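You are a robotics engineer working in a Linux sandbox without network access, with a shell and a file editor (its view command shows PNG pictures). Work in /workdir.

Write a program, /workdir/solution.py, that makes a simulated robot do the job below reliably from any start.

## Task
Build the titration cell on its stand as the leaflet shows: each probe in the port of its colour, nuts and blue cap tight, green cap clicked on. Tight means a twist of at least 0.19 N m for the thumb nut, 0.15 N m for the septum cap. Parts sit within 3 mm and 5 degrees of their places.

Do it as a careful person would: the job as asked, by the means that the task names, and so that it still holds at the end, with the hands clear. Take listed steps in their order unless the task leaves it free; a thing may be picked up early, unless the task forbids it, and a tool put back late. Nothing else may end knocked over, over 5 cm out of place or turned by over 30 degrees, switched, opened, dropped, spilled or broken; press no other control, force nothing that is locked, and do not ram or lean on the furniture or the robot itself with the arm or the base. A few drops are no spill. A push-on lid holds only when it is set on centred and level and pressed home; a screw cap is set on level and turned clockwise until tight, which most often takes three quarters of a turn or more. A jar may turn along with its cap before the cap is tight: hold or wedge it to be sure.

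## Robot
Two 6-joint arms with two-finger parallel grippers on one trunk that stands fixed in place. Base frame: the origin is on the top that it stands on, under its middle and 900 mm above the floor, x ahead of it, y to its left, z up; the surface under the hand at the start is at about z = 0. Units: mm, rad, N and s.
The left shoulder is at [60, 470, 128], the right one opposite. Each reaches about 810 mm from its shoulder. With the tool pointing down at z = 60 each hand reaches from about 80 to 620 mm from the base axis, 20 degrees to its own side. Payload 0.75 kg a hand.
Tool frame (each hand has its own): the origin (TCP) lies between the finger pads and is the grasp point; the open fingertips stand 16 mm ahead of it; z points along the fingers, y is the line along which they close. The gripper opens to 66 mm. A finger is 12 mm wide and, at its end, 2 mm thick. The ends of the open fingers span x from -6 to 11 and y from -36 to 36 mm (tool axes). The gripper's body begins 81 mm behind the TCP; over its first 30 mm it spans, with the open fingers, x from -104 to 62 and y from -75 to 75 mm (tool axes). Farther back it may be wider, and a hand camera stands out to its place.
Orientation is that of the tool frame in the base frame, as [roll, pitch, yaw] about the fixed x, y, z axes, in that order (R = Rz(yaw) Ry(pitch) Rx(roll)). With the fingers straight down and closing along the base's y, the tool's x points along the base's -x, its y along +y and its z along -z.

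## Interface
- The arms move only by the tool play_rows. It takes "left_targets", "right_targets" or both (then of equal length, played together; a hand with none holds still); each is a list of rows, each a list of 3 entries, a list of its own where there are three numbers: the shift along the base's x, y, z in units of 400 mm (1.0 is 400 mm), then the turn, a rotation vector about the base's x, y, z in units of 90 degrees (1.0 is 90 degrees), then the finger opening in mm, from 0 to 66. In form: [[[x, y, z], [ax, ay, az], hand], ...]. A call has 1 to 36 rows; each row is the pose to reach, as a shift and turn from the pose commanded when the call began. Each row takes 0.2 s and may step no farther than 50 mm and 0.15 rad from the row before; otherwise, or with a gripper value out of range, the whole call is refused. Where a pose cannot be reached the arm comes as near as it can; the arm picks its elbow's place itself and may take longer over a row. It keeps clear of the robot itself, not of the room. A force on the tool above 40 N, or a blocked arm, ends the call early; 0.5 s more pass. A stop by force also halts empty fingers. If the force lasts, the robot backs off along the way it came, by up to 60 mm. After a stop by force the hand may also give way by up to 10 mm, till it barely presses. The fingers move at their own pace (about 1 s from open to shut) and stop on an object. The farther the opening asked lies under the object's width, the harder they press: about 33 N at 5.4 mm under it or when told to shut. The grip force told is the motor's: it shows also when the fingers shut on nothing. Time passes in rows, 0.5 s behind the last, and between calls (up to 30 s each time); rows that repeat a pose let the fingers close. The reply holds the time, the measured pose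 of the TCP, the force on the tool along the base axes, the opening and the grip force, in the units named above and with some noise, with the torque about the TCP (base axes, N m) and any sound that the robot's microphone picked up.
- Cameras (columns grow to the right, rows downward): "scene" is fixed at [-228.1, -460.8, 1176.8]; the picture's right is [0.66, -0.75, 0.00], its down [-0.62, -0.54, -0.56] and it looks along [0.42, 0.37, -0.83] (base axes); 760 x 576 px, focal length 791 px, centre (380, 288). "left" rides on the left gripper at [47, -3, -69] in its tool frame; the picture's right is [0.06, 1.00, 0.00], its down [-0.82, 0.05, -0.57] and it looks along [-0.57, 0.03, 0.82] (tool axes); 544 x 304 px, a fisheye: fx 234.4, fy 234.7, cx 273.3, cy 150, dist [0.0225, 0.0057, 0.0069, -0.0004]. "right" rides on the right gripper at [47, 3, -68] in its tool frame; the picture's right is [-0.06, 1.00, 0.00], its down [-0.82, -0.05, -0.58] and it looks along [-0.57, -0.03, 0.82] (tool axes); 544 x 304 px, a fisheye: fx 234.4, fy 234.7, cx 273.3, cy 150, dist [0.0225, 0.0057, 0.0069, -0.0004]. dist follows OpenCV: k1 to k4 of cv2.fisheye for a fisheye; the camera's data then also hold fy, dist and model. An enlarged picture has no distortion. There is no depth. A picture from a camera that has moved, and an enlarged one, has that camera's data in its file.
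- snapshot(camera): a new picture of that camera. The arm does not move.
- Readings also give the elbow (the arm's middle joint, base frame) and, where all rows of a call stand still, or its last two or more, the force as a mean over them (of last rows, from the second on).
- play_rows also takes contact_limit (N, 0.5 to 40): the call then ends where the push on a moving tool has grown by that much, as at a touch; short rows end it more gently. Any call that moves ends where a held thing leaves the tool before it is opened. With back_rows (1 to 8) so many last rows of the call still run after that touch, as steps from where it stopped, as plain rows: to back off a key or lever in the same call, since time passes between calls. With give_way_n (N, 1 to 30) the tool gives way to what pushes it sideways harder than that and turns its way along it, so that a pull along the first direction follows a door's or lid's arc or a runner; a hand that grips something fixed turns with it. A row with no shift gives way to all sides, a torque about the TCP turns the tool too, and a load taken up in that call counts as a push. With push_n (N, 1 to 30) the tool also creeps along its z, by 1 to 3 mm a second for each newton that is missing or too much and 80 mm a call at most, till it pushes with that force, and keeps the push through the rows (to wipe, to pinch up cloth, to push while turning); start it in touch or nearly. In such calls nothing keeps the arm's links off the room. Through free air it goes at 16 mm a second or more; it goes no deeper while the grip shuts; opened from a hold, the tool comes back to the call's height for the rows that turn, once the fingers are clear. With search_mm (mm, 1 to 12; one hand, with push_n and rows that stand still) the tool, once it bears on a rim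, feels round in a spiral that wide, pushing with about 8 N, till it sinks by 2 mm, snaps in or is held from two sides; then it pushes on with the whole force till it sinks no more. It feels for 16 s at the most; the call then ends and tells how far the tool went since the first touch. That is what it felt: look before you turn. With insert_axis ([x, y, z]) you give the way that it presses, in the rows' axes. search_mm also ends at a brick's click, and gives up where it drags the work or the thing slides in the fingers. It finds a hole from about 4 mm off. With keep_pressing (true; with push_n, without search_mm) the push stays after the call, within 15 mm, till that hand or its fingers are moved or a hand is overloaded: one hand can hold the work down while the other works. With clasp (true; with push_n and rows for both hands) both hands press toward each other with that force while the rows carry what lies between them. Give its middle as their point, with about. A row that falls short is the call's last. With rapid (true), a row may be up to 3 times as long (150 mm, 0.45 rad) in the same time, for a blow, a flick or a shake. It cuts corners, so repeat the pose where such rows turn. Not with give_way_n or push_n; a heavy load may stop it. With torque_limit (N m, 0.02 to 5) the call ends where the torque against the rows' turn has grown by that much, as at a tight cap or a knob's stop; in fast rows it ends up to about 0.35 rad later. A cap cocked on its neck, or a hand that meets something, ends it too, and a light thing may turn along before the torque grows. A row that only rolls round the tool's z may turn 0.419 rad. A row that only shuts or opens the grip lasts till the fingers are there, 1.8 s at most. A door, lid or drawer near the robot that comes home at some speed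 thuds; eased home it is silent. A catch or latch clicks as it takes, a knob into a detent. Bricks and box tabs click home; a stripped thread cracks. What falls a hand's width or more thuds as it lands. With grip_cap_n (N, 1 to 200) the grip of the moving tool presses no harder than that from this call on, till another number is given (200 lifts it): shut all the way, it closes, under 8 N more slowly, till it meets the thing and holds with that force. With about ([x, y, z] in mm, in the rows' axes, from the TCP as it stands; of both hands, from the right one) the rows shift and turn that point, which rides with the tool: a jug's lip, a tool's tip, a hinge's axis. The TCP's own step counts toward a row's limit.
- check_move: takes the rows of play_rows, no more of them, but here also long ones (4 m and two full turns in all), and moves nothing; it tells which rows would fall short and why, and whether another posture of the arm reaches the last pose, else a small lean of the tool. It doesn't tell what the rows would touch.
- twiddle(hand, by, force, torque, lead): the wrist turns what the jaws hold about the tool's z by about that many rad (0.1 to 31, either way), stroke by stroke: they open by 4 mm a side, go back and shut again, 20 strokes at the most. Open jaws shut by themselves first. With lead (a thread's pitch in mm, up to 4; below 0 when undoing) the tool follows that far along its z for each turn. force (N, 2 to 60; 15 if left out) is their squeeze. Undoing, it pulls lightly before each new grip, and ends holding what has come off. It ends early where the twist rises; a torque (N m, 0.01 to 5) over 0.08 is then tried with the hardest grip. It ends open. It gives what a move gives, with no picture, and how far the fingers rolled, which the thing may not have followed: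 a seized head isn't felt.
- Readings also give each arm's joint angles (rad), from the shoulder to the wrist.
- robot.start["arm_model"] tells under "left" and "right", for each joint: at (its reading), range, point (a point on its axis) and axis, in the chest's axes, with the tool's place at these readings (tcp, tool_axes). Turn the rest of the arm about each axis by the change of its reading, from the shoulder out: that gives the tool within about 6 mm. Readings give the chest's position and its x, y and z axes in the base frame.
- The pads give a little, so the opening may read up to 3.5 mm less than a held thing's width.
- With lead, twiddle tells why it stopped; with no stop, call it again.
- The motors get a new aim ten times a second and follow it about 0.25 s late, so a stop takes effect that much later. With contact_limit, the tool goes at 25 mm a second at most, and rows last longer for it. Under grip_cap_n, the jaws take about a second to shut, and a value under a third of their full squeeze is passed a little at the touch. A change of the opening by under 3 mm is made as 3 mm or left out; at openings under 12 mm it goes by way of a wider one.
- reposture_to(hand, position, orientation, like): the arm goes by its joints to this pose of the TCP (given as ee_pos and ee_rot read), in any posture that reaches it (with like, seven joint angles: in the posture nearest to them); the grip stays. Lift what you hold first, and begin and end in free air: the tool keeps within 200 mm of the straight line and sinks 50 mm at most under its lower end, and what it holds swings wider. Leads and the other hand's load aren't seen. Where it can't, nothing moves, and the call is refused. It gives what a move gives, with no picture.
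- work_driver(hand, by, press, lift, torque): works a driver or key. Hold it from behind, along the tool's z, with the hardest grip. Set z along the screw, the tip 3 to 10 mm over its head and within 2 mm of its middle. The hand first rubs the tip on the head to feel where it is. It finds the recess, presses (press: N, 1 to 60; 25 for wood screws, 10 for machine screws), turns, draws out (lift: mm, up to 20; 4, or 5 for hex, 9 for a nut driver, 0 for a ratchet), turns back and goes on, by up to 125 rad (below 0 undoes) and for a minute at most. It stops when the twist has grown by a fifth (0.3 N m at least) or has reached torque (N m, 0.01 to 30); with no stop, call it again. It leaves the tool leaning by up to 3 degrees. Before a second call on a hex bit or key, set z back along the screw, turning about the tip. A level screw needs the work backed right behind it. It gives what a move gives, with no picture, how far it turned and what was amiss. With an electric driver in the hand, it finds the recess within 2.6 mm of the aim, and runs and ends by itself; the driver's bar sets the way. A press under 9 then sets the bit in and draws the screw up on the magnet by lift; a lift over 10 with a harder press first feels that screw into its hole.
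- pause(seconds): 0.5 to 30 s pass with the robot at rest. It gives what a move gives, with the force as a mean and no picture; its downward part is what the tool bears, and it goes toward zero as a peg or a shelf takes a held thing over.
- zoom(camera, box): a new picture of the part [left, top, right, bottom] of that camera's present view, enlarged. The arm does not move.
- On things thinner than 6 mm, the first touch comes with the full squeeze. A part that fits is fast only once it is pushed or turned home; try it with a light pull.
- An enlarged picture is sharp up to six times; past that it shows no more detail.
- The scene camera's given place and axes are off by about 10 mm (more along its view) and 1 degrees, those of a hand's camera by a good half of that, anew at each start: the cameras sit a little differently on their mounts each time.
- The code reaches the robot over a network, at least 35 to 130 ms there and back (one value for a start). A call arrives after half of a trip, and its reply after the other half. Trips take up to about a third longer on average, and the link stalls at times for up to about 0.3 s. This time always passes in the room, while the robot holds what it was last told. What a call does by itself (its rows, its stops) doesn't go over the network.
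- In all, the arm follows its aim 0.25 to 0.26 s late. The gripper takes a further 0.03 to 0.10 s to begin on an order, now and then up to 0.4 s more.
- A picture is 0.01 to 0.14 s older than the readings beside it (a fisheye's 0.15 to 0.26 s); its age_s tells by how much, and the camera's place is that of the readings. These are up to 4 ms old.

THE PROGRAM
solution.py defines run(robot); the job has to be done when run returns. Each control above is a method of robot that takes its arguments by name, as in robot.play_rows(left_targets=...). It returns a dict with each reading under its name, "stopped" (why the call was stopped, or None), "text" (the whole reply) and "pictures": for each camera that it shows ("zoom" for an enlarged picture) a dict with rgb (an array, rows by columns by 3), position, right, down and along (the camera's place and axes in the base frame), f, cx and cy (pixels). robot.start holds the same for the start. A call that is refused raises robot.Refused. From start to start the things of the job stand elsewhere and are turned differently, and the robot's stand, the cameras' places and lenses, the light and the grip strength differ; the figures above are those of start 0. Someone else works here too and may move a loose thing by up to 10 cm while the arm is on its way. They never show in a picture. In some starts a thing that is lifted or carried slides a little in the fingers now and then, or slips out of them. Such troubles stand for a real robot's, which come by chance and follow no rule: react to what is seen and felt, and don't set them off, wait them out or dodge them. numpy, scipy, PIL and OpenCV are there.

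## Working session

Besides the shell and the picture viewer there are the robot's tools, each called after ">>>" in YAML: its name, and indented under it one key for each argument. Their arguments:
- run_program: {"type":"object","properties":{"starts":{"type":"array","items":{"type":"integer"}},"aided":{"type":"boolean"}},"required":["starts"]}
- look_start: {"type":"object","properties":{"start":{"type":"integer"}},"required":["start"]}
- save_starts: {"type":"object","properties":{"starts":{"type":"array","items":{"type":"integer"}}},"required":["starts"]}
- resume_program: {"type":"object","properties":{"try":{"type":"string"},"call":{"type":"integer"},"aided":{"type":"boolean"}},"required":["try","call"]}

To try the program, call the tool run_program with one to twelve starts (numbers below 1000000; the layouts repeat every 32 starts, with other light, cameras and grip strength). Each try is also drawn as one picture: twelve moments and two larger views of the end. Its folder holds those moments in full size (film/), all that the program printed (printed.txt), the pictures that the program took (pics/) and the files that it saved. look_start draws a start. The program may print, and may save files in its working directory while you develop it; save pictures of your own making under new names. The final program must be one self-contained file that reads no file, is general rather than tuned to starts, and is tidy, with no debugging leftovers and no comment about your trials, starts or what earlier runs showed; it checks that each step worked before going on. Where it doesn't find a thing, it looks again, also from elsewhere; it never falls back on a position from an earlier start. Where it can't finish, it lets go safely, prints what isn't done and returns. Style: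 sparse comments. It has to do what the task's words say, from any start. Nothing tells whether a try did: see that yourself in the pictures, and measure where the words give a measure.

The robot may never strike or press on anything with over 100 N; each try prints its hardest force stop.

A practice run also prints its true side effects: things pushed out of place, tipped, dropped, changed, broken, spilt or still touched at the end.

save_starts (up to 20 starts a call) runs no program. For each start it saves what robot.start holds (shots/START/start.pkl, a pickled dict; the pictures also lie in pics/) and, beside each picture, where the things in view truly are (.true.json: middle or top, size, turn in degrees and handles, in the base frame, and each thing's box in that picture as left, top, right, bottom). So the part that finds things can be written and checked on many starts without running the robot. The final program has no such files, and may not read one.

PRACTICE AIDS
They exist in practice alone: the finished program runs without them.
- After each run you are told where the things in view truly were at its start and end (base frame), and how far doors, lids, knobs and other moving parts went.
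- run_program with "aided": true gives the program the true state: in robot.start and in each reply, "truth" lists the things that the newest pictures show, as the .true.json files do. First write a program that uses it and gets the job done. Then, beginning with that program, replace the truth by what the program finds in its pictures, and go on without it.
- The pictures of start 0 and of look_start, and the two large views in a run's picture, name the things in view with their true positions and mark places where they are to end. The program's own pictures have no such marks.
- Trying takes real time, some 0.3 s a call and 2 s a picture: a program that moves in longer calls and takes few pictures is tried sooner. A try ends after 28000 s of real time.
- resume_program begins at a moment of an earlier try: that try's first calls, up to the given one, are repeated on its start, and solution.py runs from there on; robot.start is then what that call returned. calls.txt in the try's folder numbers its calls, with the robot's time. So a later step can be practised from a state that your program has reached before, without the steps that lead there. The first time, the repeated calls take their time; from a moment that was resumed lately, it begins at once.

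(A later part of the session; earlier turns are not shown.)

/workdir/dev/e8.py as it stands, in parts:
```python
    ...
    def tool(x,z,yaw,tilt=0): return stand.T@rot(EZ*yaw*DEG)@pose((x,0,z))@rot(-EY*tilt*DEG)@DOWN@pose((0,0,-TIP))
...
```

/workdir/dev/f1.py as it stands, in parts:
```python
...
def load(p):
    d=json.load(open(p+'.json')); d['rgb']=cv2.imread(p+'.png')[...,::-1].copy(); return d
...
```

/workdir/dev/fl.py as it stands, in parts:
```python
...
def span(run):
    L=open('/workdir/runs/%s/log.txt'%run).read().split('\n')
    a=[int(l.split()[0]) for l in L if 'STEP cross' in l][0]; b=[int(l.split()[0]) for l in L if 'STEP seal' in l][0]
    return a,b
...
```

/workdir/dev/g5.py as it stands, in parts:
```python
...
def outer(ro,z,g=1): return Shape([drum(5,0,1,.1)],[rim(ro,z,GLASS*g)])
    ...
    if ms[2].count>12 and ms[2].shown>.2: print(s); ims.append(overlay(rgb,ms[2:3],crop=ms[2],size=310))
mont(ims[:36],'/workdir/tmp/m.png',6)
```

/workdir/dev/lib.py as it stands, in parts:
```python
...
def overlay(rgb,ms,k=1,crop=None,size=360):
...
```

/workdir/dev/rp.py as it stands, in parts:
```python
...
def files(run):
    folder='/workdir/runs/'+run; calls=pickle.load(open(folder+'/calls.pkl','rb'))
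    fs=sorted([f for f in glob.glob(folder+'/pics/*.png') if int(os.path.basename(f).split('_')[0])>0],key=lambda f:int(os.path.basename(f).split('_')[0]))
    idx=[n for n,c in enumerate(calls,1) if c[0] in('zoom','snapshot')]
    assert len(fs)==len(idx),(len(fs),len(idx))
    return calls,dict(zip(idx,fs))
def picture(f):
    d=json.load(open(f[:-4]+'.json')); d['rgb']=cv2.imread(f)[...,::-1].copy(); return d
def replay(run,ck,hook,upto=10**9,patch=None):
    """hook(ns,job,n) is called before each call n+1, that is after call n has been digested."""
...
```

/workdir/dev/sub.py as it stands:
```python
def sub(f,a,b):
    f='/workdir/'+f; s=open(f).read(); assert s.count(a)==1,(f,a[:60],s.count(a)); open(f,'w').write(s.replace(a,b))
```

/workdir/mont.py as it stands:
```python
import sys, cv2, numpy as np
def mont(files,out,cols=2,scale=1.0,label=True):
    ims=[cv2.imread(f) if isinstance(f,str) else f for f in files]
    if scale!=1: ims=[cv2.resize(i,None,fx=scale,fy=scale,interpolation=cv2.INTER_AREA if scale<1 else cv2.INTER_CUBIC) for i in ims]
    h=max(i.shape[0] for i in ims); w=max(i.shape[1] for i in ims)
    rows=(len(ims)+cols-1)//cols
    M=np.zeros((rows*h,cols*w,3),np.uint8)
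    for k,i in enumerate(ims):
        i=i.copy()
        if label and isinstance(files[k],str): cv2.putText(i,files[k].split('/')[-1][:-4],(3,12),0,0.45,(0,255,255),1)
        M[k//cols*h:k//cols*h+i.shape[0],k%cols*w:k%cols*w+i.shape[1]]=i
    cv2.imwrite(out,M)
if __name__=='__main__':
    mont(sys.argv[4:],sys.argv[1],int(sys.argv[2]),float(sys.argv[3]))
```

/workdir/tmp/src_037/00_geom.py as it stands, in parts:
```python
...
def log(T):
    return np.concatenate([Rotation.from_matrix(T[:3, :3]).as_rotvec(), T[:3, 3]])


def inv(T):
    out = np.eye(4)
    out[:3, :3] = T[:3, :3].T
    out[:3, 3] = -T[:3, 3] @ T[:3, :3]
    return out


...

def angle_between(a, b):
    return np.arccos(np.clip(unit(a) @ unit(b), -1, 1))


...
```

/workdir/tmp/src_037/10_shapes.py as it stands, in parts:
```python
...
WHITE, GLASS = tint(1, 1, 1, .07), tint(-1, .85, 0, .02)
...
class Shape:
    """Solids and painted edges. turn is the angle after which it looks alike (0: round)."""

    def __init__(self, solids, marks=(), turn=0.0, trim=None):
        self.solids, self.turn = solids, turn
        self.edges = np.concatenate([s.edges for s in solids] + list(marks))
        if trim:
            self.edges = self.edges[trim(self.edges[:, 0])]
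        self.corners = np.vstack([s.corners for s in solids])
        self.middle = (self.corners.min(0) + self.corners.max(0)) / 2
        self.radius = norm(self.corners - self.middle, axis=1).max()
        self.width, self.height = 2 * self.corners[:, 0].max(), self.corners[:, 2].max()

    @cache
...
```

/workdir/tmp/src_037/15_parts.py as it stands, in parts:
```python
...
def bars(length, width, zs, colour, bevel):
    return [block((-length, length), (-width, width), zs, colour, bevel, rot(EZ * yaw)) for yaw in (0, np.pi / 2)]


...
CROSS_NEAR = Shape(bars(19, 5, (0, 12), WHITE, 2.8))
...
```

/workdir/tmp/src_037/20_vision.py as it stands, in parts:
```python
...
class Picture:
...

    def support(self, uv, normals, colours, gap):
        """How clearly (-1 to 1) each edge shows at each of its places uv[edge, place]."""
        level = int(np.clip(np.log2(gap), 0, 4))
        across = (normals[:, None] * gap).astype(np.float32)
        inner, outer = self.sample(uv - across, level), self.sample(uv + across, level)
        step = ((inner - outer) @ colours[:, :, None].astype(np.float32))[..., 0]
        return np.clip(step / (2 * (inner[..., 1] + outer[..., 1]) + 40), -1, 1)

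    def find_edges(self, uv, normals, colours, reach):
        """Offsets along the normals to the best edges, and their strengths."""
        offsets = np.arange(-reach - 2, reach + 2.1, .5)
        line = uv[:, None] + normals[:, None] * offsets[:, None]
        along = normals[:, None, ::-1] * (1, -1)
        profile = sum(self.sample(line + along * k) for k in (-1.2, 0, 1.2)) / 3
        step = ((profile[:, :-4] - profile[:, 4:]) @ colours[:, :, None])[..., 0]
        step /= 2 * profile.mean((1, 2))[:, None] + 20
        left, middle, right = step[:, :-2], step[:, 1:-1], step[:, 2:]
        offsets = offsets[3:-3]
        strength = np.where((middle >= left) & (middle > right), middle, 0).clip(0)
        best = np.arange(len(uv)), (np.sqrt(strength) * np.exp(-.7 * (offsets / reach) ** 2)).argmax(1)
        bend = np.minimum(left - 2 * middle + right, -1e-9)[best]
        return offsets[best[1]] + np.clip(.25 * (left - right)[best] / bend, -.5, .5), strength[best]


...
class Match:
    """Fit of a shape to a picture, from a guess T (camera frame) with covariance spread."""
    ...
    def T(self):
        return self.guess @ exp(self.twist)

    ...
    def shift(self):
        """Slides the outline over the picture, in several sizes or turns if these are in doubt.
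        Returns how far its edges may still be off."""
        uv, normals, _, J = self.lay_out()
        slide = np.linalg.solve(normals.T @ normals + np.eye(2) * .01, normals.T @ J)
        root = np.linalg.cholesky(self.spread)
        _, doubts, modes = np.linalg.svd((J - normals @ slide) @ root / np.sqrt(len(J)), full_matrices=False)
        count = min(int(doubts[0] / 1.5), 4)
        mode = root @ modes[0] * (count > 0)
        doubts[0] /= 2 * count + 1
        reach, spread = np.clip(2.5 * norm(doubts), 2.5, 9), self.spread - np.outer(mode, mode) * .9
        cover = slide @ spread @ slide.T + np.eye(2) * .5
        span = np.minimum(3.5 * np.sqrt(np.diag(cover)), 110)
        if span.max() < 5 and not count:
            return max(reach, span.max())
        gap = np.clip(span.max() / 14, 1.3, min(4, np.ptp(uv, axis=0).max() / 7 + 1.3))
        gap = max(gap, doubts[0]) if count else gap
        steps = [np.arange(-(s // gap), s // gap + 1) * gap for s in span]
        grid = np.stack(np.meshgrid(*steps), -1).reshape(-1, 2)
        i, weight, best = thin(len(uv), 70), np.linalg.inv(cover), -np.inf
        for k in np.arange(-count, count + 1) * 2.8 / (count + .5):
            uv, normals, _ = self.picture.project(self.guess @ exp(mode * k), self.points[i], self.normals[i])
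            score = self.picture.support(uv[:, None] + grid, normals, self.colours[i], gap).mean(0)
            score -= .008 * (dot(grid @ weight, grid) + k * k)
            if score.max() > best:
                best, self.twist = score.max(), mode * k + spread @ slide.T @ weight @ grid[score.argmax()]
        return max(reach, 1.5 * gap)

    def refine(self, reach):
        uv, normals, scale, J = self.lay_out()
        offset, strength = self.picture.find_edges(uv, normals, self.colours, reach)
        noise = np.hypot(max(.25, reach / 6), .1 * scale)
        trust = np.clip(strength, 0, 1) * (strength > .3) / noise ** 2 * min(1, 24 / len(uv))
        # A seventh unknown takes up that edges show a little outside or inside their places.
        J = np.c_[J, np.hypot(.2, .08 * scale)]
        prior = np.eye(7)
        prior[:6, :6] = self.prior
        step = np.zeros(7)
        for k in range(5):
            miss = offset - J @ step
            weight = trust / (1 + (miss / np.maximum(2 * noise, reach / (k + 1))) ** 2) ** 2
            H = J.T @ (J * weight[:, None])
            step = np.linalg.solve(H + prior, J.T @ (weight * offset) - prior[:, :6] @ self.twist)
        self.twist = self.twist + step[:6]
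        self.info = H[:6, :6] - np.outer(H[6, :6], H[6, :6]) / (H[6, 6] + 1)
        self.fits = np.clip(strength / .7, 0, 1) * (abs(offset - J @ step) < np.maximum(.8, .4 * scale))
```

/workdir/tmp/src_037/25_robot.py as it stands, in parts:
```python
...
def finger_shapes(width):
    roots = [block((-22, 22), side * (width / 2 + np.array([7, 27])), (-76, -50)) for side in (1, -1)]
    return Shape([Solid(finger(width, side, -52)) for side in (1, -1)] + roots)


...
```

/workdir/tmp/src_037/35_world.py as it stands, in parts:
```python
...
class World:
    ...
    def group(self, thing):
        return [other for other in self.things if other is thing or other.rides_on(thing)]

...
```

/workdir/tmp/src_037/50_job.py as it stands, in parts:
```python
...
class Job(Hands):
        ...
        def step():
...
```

```bash
cd /workdir; python - <<'E'
import glob,re
for f in sorted(glob.glob('runs/03[2367]_*/log.txt')):
    on=False; out=[]
    for l in open(f):
        if 'PICK' in l:
            on='PICK cross' in l
            if on: out.append('|'+re.search(r'(l|r)\w+ slope (\S+)',l).group(0).replace(' slope ',''))
        if 'PLACE' in l or 'FIND' in l: on=False
        m=re.search(r'# [lr] .*cros(\S+)',l)
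        if on and m: out.append(m[1])
    print(f.split('/')[1],*out)
E
python - <<'E'
import glob,json,numpy as np
for f in sorted(glob.glob('/workdir/runs/03[2367]_*/pics/000_scene.json')):
    d=json.load(open(f)); print(f.split('/')[3],np.round(d['position']),np.round(d['along'],2),round(d['f']))
E
```

```text
032_start0 |right0 92/7 92/1 |left13 90/1 91/1
032_start14 |left34* 98/2 83/0 |left13 97/0 93/0
032_start15
032_start17 |right12 85/2 79/0 |right13 86/0 85/0
032_start3 |right13 98/1 92/0
032_start4 |left73* 41/6!(100) 32/5!(100) 28/7!(100) 58/4 |left76* 38/1!(100) 29/0!(100) 30/0!(100) 43/1!(100) 41/4!(91) 42/6!(88) |left79* 42/1!(100) 34/0!(100) 27/16!(100) 37/5!(89) 61/8 |left114* 16/0!(100) 25/5!(100) 20/3!(100) |left73* 61/2 43/5!(86) 28/13!(86) 53/17!(58) |right13 27/15!(82) 84/10 |right13 88/0 76/0
033_start1 |right0 97/0 89/0 |left13 100/2 99/1
033_start10 |right13 94/5 84/2
033_start11
033_start12 |left13 99/3 99/3
033_start13 |left32* 94/9 93/0 |left13 100/6 99/1
033_start15 |left24 82/5 75/1 |right13 88/1 90/0 |right13 83/0 73/2 |right13 89/0 77/0
033_start18 |right40 59/1 59/1 |left13 99/0 99/0 |left13 82/1 66/1 |left13 71/4 66/1
033_start36 |left73* 33/9!(100) 26/6!(100) 19/2!(100) 18/6!(89) 41/17!(87) 35/12!(79) |right13 27/6!(66) 81/9 79/0 |right13 82/0 86/1
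033_start5 |right33 83/0 75/1 |left13 90/1 88/0
033_start6 |right0 98/2 98/0 |left13 86/0 94/0
033_start7 |right12 96/15 94/2 |right13 98/0 92/1
033_start9 |right12 99/1 99/1 |left13 95/1 91/0
036_start11 |left24 84/0 67/0 |left13 95/0 88/0 |left13 83/0 82/1
036_start16 |right0 90/1 84/0 |left13 100/3 99/2 |left13 84/0 81/0
036_start19 |right15* 88/5 83/0 |right13 33/16!(74) 100/11 |right13 100/0 100/1
036_start2 |right33 84/19 74/1 |left13 79/4 87/5
036_start35 |right13 89/2 78/0
036_start37 |left87* 35/0!(95) 39/13!(48) 30/7!(44) |right33 84/2 74/1 |left13 89/1 92/0
036_start42 |right13 95/1 88/0
036_start46 |left34* 97/1 83/0 |left13 97/0 96/1
036_start47 |left24 65/4 60/2 |right13 95/9 94/1
036_start49 |right12 85/2 72/1 |right13 92/0 81/1 |right13 80/0 86/3
036_start50 |right40 79/3 65/1 |left13 98/1 100/0
036_start8 |left13 88/1 95/0
037_start64 |right0 91/17 92/3 |left13 88/3 86/2
037_start65 |right0 96/3 88/0 |left13 100/4 99/0
037_start67 |right13 98/4 93/0
037_start68 |left76* 36/3!(100) 25/9!(100) 20/8!(100) 31/3!(95) 23/5!(82) 18/13!(78) |right13 23/11!(66) 88/9 87/0
037_start70 |right0 99/1 99/1 |left13 91/0 91/0 |left13 82/0 84/1
037_start71 |right0 96/2 90/0 |right13 98/0 91/0
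037_start73 |right12 99/0 100/0 |left13 95/0 94/1
037_start76 |left13 100/3 99/3
037_start77 |left32* 96/7 96/0 |left13 99/2 100/1 |left13 83/11 83/3
037_start79 |left24 86/5 77/3 |right13 92/0 90/0
037_start81 |right12 89/1 81/0 |right13 92/0 90/0
037_start82 |right40 57/1 44/0!(96) 26/10!(87) 27/3!(81) |right45 60/0 49/3!(100) 29/11!(93) 21/7!(92) |right40 59/0 41/1!(100) 33/8!(84) 29/8!(89) |right45 55/0 44/1!(100) 25/11!(90) 24/6!(90)
032_start0 [-228. -461. 1177.] [ 0.42  0.37 -0.83] 791
032_start14 [  54.   64. 1068.] [ 0.3   0.07 -0.95] 774
032_start15 [1044.  609.  678.] [-0.42 -0.67 -0.61] 662
032_start17 [1153.  742. 1082.] [-0.43 -0.52 -0.74] 791
032_start3 [1174. -663. 1142.] [-0.46  0.44 -0.77] 791
032_start4 [1073. -527.  958.] [-0.43  0.41 -0.8 ] 602
033_start1 [ -26.  397. 1125.] [ 0.19 -0.29 -0.94] 498
033_start10 [-324.  457.  816.] [ 0.57 -0.47 -0.68] 639
033_start11 [-289.  872. 1237.] [ 0.35 -0.47 -0.81] 759
033_start12 [-130.  784. 1176.] [ 0.34 -0.49 -0.8 ] 716
033_start13 [-313.  880. 1139.] [ 0.37 -0.54 -0.76] 791
033_start15 [1044.  609.  678.] [-0.42 -0.67 -0.61] 662
033_start18 [-605. -728.  650.] [ 0.65  0.63 -0.42] 791
033_start36 [1221. -692.  665.] [-0.6   0.57 -0.56] 658
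033_start5 [-470. -291.  693.] [ 0.75  0.36 -0.56] 791
033_start6 [-370. -621.  522.] [ 0.74  0.57 -0.37] 675
033_start7 [-48. 644. 957.] [ 0.33 -0.55 -0.76] 590
033_start9 [-344. -557. 1045.] [ 0.5   0.49 -0.72] 791
036_start11 [-289.  872. 1237.] [ 0.35 -0.47 -0.81] 759
036_start16 [-424. 1074.  827.] [ 0.52 -0.68 -0.51] 791
036_start19 [-172.  927. 1164.] [ 0.28 -0.65 -0.71] 791
036_start2 [-105. -342.  924.] [ 0.44  0.29 -0.85] 592
036_start35 [ 826. -803.  697.] [-0.2   0.75 -0.63] 582
036_start37 [-413. -244.  797.] [ 0.68  0.32 -0.66] 791
036_start42 [-209.  524.  862.] [ 0.47 -0.51 -0.72] 611
036_start46 [-204.  274. 1345.] [ 0.39 -0.07 -0.92] 791
036_start47 [902. 547. 842.] [-0.26 -0.58 -0.77] 685
036_start49 [1008. 1018.  868.] [-0.33 -0.71 -0.62] 791
036_start50 [-357. -436.  646.] [ 0.6   0.55 -0.59] 751
036_start8 [-284. -422. 1170.] [ 0.43  0.42 -0.8 ] 791
037_start64 [  93.  -20. 1081.] [ 0.24  0.05 -0.97] 650
037_start65 [ 177. -493.  942.] [ 0.04  0.52 -0.86] 662
037_start67 [ 894. -592.  878.] [-0.27  0.54 -0.79] 560
037_start68 [ 1220. -1092.   854.] [-0.43  0.72 -0.54] 791
037_start70 [  55.  -40. 1171.] [ 0.23  0.05 -0.97] 603
037_start71 [   2.  562. 1032.] [ 0.2  -0.53 -0.82] 592
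037_start73 [-227. -311.  805.] [ 0.52  0.4  -0.76] 715
037_start76 [-379.  937.  848.] [ 0.54 -0.61 -0.57] 791
037_start77 [-104.  307. 1056.] [ 0.34 -0.2  -0.92] 648
037_start79 [1325.  737.  916.] [-0.53 -0.58 -0.62] 791
037_start81 [948. 553. 862.] [-0.37 -0.49 -0.79] 641
037_start82 [-187.   99. 1425.] [ 0.23  0.04 -0.97] 736
```

```bash
cd /workdir/dev; cat > cx1.py <<'E'
"""Collects near views of the cross on the table."""
import re,sys
from rp import *
out=[]
for f in sorted(glob.glob('/workdir/runs/03[2367]_*/log.txt')):
    run=f.split('/')[3]; on=False; ns_=[]; ck=None
    for l in open(f):
        if 'STEP cross' in l: ck=int(l.split()[0])
        if 'PICK' in l: on='PICK cross' in l
        if 'PLACE' in l or 'FIND' in l: on=False
        if on and ck and re.search(r'# [lr] .*cros(\S+)',l): ns_.append(int(l.split()[0]))
    if not ns_: continue
    calls,pics=files(run)
    def patch(ns):
        old=ns['World'].track
        def track(W,th):
            m=old(W,th); n=ns['D'].n
            if th.kind=='cross' and n in ns_ and th.parent is ns['GROUND']:
                l=W.limbs[W.source]
                out.append(dict(run=run,n=n,file=pics[n],balance=W.balance[W.source],T=m.guess,spread=m.spread,tool=ns['inv'](W.camera.T)@l.tool.T,width=l.width,score=m.score,fit=m.T,tilt=ns['angle_between'](l.tool.T[:3,2],-ns['EZ'])*57))
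            return m
        ns['World'].track=track
    try: replay(run,ck,lambda *a:None,max(ns_)+1,patch)
    except Exception as e: print(run,repr(e))
pickle.dump(out,open('/workdir/dev/cx1.pkl','wb')); print(len(out))
E
time timeout 570 python cx1.py
```

```text
193
real	1m35.297s
user	1m37.251s
sys	0m0.788s
```

```bash
cd /workdir/dev; python - <<'E'
from sub import sub
sub('src/10_shapes.py','''    """Solids and painted edges. turn is the angle after which it looks alike (0: round)."""

    def __init__(self, solids, marks=(), turn=0.0, trim=None):
        self.solids, self.turn = solids, turn
''','''    """Solids and painted edges. turn is the angle after which it looks alike (0: round),
    and reverse is what an edge counts that shows the opposite colour step."""

    def __init__(self, solids, marks=(), turn=0.0, trim=None, reverse=-1.0):
        self.solids, self.turn, self.reverse = solids, turn, reverse
''')
sub('src/20_vision.py','''    def support(self, uv, normals, colours, gap):''','''    def support(self, uv, normals, colours, gap, reverse=-1.0):''')
sub('src/20_vision.py','''        return np.clip(step / (2 * (inner[..., 1] + outer[..., 1]) + 40), -1, 1)
''','''        step = np.clip(step / (2 * (inner[..., 1] + outer[..., 1]) + 40), -1, 1)
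        return np.maximum(step, -reverse * step)
''')
sub('src/20_vision.py','''    def find_edges(self, uv, normals, colours, reach):''','''    def find_edges(self, uv, normals, colours, reach, reverse):''')
sub('src/20_vision.py','''        step /= 2 * profile.mean((1, 2))[:, None] + 20
''','''        step = np.maximum(step, -reverse * step) / (2 * profile.mean((1, 2))[:, None] + 20)
''')
sub('src/20_vision.py','''            score = self.picture.support(uv[:, None] + grid, normals, self.colours[i], gap).mean(0)
''','''            score = self.picture.support(uv[:, None] + grid, normals, self.colours[i], gap, self.shape.reverse).mean(0)
''')
sub('src/20_vision.py','''self.picture.find_edges(uv, normals, self.colours, reach)''','''self.picture.find_edges(uv, normals, self.colours, reach, self.shape.reverse)''')
E
cat > cx2.py <<'E'
from lib import *
from rp import picture
data=pickle.load(open('cx1.pkl','rb'))
V={'old':CROSS_NEAR,'r.5':Shape(bars(19,5,(0,12),WHITE,2.8),reverse=.5),'r.8':Shape(bars(19,5,(0,12),WHITE,2.8),reverse=.8)}
ims=[]
for d in data:
    p=picture(d['file']); P=Picture(p,d['balance']); bl=[(finger_shapes(round(d['width'])),d['tool'],.5)]
    ms={k:Match(P,s,d['T'],d['spread'],bl) for k,s in V.items()}
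    o=ms['old']
    print(d['run'],d['n'],'tilt%2.0f'%d['tilt'],'sig%.1f'%np.sqrt(np.diag(d['spread'])[3:].sum()),*['%s %.2f/%2.0f %s'%(k,m.score,m.surprise,(log(inv(o.T)@m.T)[2:5]*(57,1,1)).round(1) if k!='old' else '') for k,m in ms.items()])
    if o.score<.62 and o.count>12:
        m=ms['r.8']; im=overlay(p['rgb'],[m],crop=m,size=200); cv2.putText(im,'%s %d %.2f'%(d['run'][2:].replace('_start','_'),d['n'],m.score),(2,12),0,.4,(0,0,255),1); ims.append(im)
while len(ims)%8: ims.append(ims[0]*0)
cv2.imwrite('/workdir/tmp/m.png',np.vstack([np.hstack(ims[i:i+8]) for i in range(0,len(ims),8)]))
E
python cx2.py > ../tmp/cx2.txt; awk '{split($7,a,"/"); if (a[1]<0.62 || $6<0.62) print}' ../tmp/cx2.txt | head -0; python - <<'E'
import re,numpy as np
rows=[]
for l in open('/workdir/tmp/cx2.txt'):
    s=[float(x) for x in re.findall(r'(\d\.\d\d)/',l)]; v=[np.array(x.split(),float) for x in re.findall(r'\[([^\]]*)\]',l)]
    if s[0]>.62: rows.append(np.r_[s,v[0],v[1]])
    else: print(l.strip())
rows=np.array(rows); np.set_printoptions(precision=2,suppress=True)
print(len(rows),rows.mean(0),rows.std(0),abs(rows).max(0),sep='\n')
E
```

```text
032_start4 182 tilt49 sig5.8 old 0.41/ 6  r.5 0.82/ 2 [-0.1 -2.3  1.8] r.8 0.86/ 2 [-0.1 -2.3  1.8]
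032_start4 183 tilt49 sig9.5 old 0.32/ 6  r.5 0.74/ 0 [-5.8  0.4  5.4] r.8 0.60/ 2 [-1.5 -0.2  4.4]
032_start4 184 tilt49 sig12.1 old 0.28/ 7  r.5 0.45/ 7 [-25.5  -4.5  -1.1] r.8 0.53/ 1 [-7.2 -0.5  6.2]
032_start4 187 tilt50 sig7.5 old 0.58/ 6  r.5 0.60/ 9 [-0.1 -0.1 -2. ] r.8 0.85/ 3 [ 0.5 -1.4  5.4]
032_start4 196 tilt54 sig7.7 old 0.39/ 2  r.5 0.47/ 4 [-3.9 -3.3  2.3] r.8 0.52/ 4 [-3.1 -3.3  1.9]
032_start4 197 tilt54 sig10.7 old 0.30/ 1  r.5 0.35/ 4 [ 0.3  0.3 -1.3] r.8 0.62/11 [-7.8  0.6  6.5]
032_start4 198 tilt54 sig13.1 old 0.31/ 0  r.5 0.38/11 [-13.9  -1.3   2.8] r.8 0.43/ 9 [-1.6 -4.9 16. ]
032_start4 201 tilt56 sig5.6 old 0.44/ 2  r.5 0.68/ 6 [-0.7 -0.1  8.2] r.8 0.76/ 5 [-0.4 -0.2  9. ]
032_start4 202 tilt56 sig9.3 old 0.42/ 4  r.5 0.45/ 4 [ 0.7  0.6 -1. ] r.8 0.67/10 [ 3.3  1.4 -1.8]
032_start4 203 tilt56 sig12.0 old 0.43/ 7  r.5 0.43/ 3 [ 1.5  3.  -5.1] r.8 0.64/ 3 [ 5.5  2.  -2. ]
032_start4 210 tilt56 sig9.7 old 0.42/ 1  r.5 0.43/ 1 [-0.9 -2.   1.9] r.8 0.85/ 3 [-0.1 -2.4  8.2]
032_start4 211 tilt56 sig12.3 old 0.34/ 0  r.5 0.78/ 3 [-2. -2.  3.] r.8 0.66/ 4 [-0.6 -3.   4.1]
032_start4 212 tilt56 sig14.4 old 0.27/16  r.5 0.75/ 2 [ 0.8 -7.2 25.5] r.8 0.70/ 3 [ 1.3 -7.6 25.9]
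032_start4 215 tilt57 sig6.7 old 0.37/ 5  r.5 0.73/ 8 [-0.6 -2.2 15. ] r.8 0.80/ 8 [-0.5 -2.3 15.1]
032_start4 216 tilt57 sig10.0 old 0.62/ 9  r.5 0.88/ 3 [ 1.5 -3.1 12.2] r.8 0.89/ 3 [ 1.8 -3.1 12.5]
032_start4 220 tilt54 sig2.3 old 0.17/ 0  r.5 0.21/ 1 [ 0.8 -0.9  0.7] r.8 0.24/ 1 [ 0.4 -1.   0.6]
032_start4 221 tilt55 sig7.8 old 0.24/ 5  r.5 0.29/ 5 [-0.4 -0.1  0.1] r.8 0.31/ 5 [-0.  -0.  -0.5]
032_start4 222 tilt55 sig10.8 old 0.21/ 3  r.5 0.45/25 [-2.2  1.9  3.9] r.8 0.49/24 [-2.9  1.8  5.7]
032_start4 242 tilt49 sig2.7 old 0.61/ 3  r.5 0.82/ 4 [ 0.2  0.1 -0.1] r.8 0.85/ 4 [ 0.2  0.1 -0.1]
032_start4 244 tilt48 sig1.1 old 0.43/ 6  r.5 0.85/ 1 [-0.1 -0.1 -0. ] r.8 0.93/ 1 [-0.  -0.1  0. ]
032_start4 245 tilt48 sig7.6 old 0.28/13  r.5 0.80/ 0 [  1.6 -16.2  -2.9] r.8 0.85/ 0 [  1.6 -16.1  -2.9]
032_start4 246 tilt48 sig10.7 old 0.53/17  r.5 0.62/17 [-4.6  0.   1.4] r.8 0.66/ 0 [ 0.2 -3.6 -3.5]
032_start4 270 tilt13 sig3.1 old 0.27/16  r.5 0.46/16 [-1.1  0.  -0.5] r.8 0.47/15 [-1.8  0.  -0.3]
033_start18 95 tilt40 sig3.4 old 0.59/ 2  r.5 0.81/ 2 [0.1 0.4 0.1] r.8 0.81/ 2 [0.1 0.4 0.1]
033_start18 97 tilt40 sig1.3 old 0.60/ 1  r.5 0.84/ 2 [-0.   0.1  0. ] r.8 0.86/ 2 [-0.   0.1  0. ]
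033_start36 188 tilt49 sig5.9 old 0.34/10  r.5 0.85/ 5 [-0.4 -2.1  2.7] r.8 0.61/ 2 [-0.2 -2.2  1.5]
033_start36 189 tilt49 sig7.6 old 0.26/ 7  r.5 0.79/ 1 [-1.2 -5.1 12.3] r.8 0.57/ 1 [-2.1 -5.8 12.6]
033_start36 190 tilt49 sig10.4 old 0.20/ 3  r.5 0.28/ 3 [-8.7  1.4  3.8] r.8 0.47/ 1 [-3.4 -3.9 14. ]
033_start36 193 tilt48 sig2.8 old 0.19/ 7  r.5 0.87/ 8 [-0.   2.4  4.3] r.8 0.94/ 8 [0.  2.4 4.3]
033_start36 194 tilt48 sig7.5 old 0.42/17  r.5 0.88/ 1 [-2.1 -5.9 18.3] r.8 0.91/ 1 [-2.1 -5.9 18.2]
033_start36 195 tilt48 sig10.3 old 0.36/12  r.5 0.25/10 [-10.   28.2   1.8] r.8 0.52/ 2 [-5.3 25.3 15.4]
033_start36 218 tilt13 sig3.1 old 0.28/ 7  r.5 0.38/ 6 [-3.4  0.5 -0.4] r.8 0.46/ 6 [-4.3  0.2 -0.2]
036_start19 137 tilt13 sig3.2 old 0.33/16  r.5 0.50/17 [-0.9 -0.2 -0. ] r.8 0.51/17 [ 1.4 -2.6  0.3]
036_start37 99 tilt32 sig2.1 old 0.33/ 1  r.5 0.51/ 3 [0.  0.  0.6] r.8 0.60/ 3 [0.1 0.1 0.6]
036_start37 100 tilt32 sig7.3 old 0.36/ 9  r.5 0.46/ 5 [ 3.9 15.2 -6.5] r.8 0.55/ 0 [ 4.1 13.9  5.9]
036_start37 101 tilt32 sig10.2 old 0.40/ 8  r.5 0.39/ 7 [-2.5 -0.5  4.4] r.8 0.53/ 2 [ 1.1 18.   9.3]
036_start47 215 tilt15 sig1.4 old 0.57/ 2  r.5 0.78/ 3 [ 0.   0.  -0.3] r.8 0.81/ 2 [ 0.   0.  -0.2]
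037_start68 190 tilt52 sig5.8 old 0.36/ 4  r.5 0.72/ 1 [ 0.3 -1.4  2.1] r.8 0.74/ 1 [ 0.3 -1.4  2.1]
037_start68 191 tilt51 sig7.6 old 0.26/10  r.5 0.78/ 6 [ 0.  -3.1 16.3] r.8 0.72/ 1 [-1.3 -2.2 13.7]
037_start68 192 tilt52 sig10.4 old 0.20/ 8  r.5 0.48/ 0 [-0.7 -0.8 15.7] r.8 0.50/ 1 [ 0.  -3.9 20.8]
037_start68 195 tilt51 sig2.8 old 0.32/ 3  r.5 0.59/ 2 [-0.2  1.   1.1] r.8 0.61/ 2 [-0.2  1.1  0.9]
037_start68 196 tilt51 sig7.4 old 0.24/ 6  r.5 0.59/ 1 [ 1.4  7.6 10.9] r.8 0.61/ 1 [ 1.6  7.7 10.7]
037_start68 197 tilt51 sig10.2 old 0.18/13  r.5 0.30/ 6 [ 3.  21.7 -1.2] r.8 0.81/ 2 [-4.5 20.4 20.2]
037_start68 224 tilt13 sig3.1 old 0.24/12  r.5 0.53/14 [ 1.  -0.7 -1.1] r.8 0.66/20 [ 4.9 -0.3 -1.9]
037_start82 97 tilt39 sig3.4 old 0.57/ 2  r.5 0.93/ 2 [-0.1 -0.3  1.7] r.8 0.94/ 2 [-0.1 -0.5  1.7]
037_start82 99 tilt40 sig1.5 old 0.44/ 0  r.5 0.89/ 5 [-0.2  0.4  1.2] r.8 0.93/ 5 [-0.3  0.4  1.2]
037_start82 100 tilt40 sig7.2 old 0.23/11  r.5 0.77/ 1 [ 3.1 14.1 -1. ] r.8 0.82/ 1 [ 3.1 14.2 -1. ]
037_start82 101 tilt40 sig10.0 old 0.28/ 3  r.5 0.32/ 5 [-10.8   1.1   1.2] r.8 0.81/ 1 [-1.6 13.5 -1.6]
037_start82 110 tilt44 sig2.7 old 0.61/ 0  r.5 0.65/ 0 [0. 0. 0.] r.8 0.92/ 2 [-0.3 -0.   1.6]
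037_start82 112 tilt45 sig1.4 old 0.50/ 4  r.5 0.86/ 5 [-0.3  0.1  0.1] r.8 0.92/ 5 [-0.3  0.1  0.1]
037_start82 113 tilt45 sig7.2 old 0.30/12  r.5 0.81/ 1 [ 6.8 14.2 -0.2] r.8 0.85/ 1 [ 6.8 14.2 -0.2]
037_start82 114 tilt45 sig10.0 old 0.22/ 8  r.5 0.26/ 8 [-0.4 -0.1  0.8] r.8 0.75/ 2 [ 7.7 17.4  0. ]
037_start82 145 tilt40 sig2.5 old 0.59/ 0  r.5 0.60/ 0 [0.  0.3 0.7] r.8 0.92/ 1 [-0.1  0.2  1.5]
037_start82 147 tilt40 sig1.3 old 0.41/ 1  r.5 0.86/ 2 [-0.2 -0.1  1.2] r.8 0.90/ 2 [-0.2 -0.1  1.2]
037_start82 148 tilt40 sig7.1 old 0.33/ 9  r.5 0.77/ 0 [-1.6 14.2 -2.1] r.8 0.79/ 0 [-1.6 14.2 -2.1]
037_start82 149 tilt40 sig10.0 old 0.29/ 8  r.5 0.32/ 6 [ 3.8  0.8 -2.4] r.8 0.44/ 4 [14.3 26.3  1.4]
037_start82 179 tilt44 sig2.5 old 0.56/ 0  r.5 0.69/ 1 [-0.1  1.   0.3] r.8 0.89/ 1 [-0.1  1.5  0.2]
037_start82 181 tilt45 sig1.3 old 0.44/ 2  r.5 0.89/ 3 [-0.1  1.4 -0.3] r.8 0.95/ 3 [-0.1  1.4 -0.3]
037_start82 182 tilt45 sig7.1 old 0.25/12  r.5 0.82/ 1 [  2.2  -1.6 -16.4] r.8 0.85/ 1 [  2.2  -1.6 -16.4]
037_start82 183 tilt45 sig10.0 old 0.25/ 6  r.5 0.28/ 6 [-0.3  0.1 -0.1] r.8 0.40/ 4 [  5.    1.3 -29.9]
133
[ 0.91  0.96  0.97  0.    0.   -0.01  0.    0.01 -0.01]
[0.08 0.03 0.04 0.03 0.02 0.06 0.04 0.23 0.07]
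[1.  1.  1.  0.2 0.1 0.6 0.2 1.7 0.6]
```

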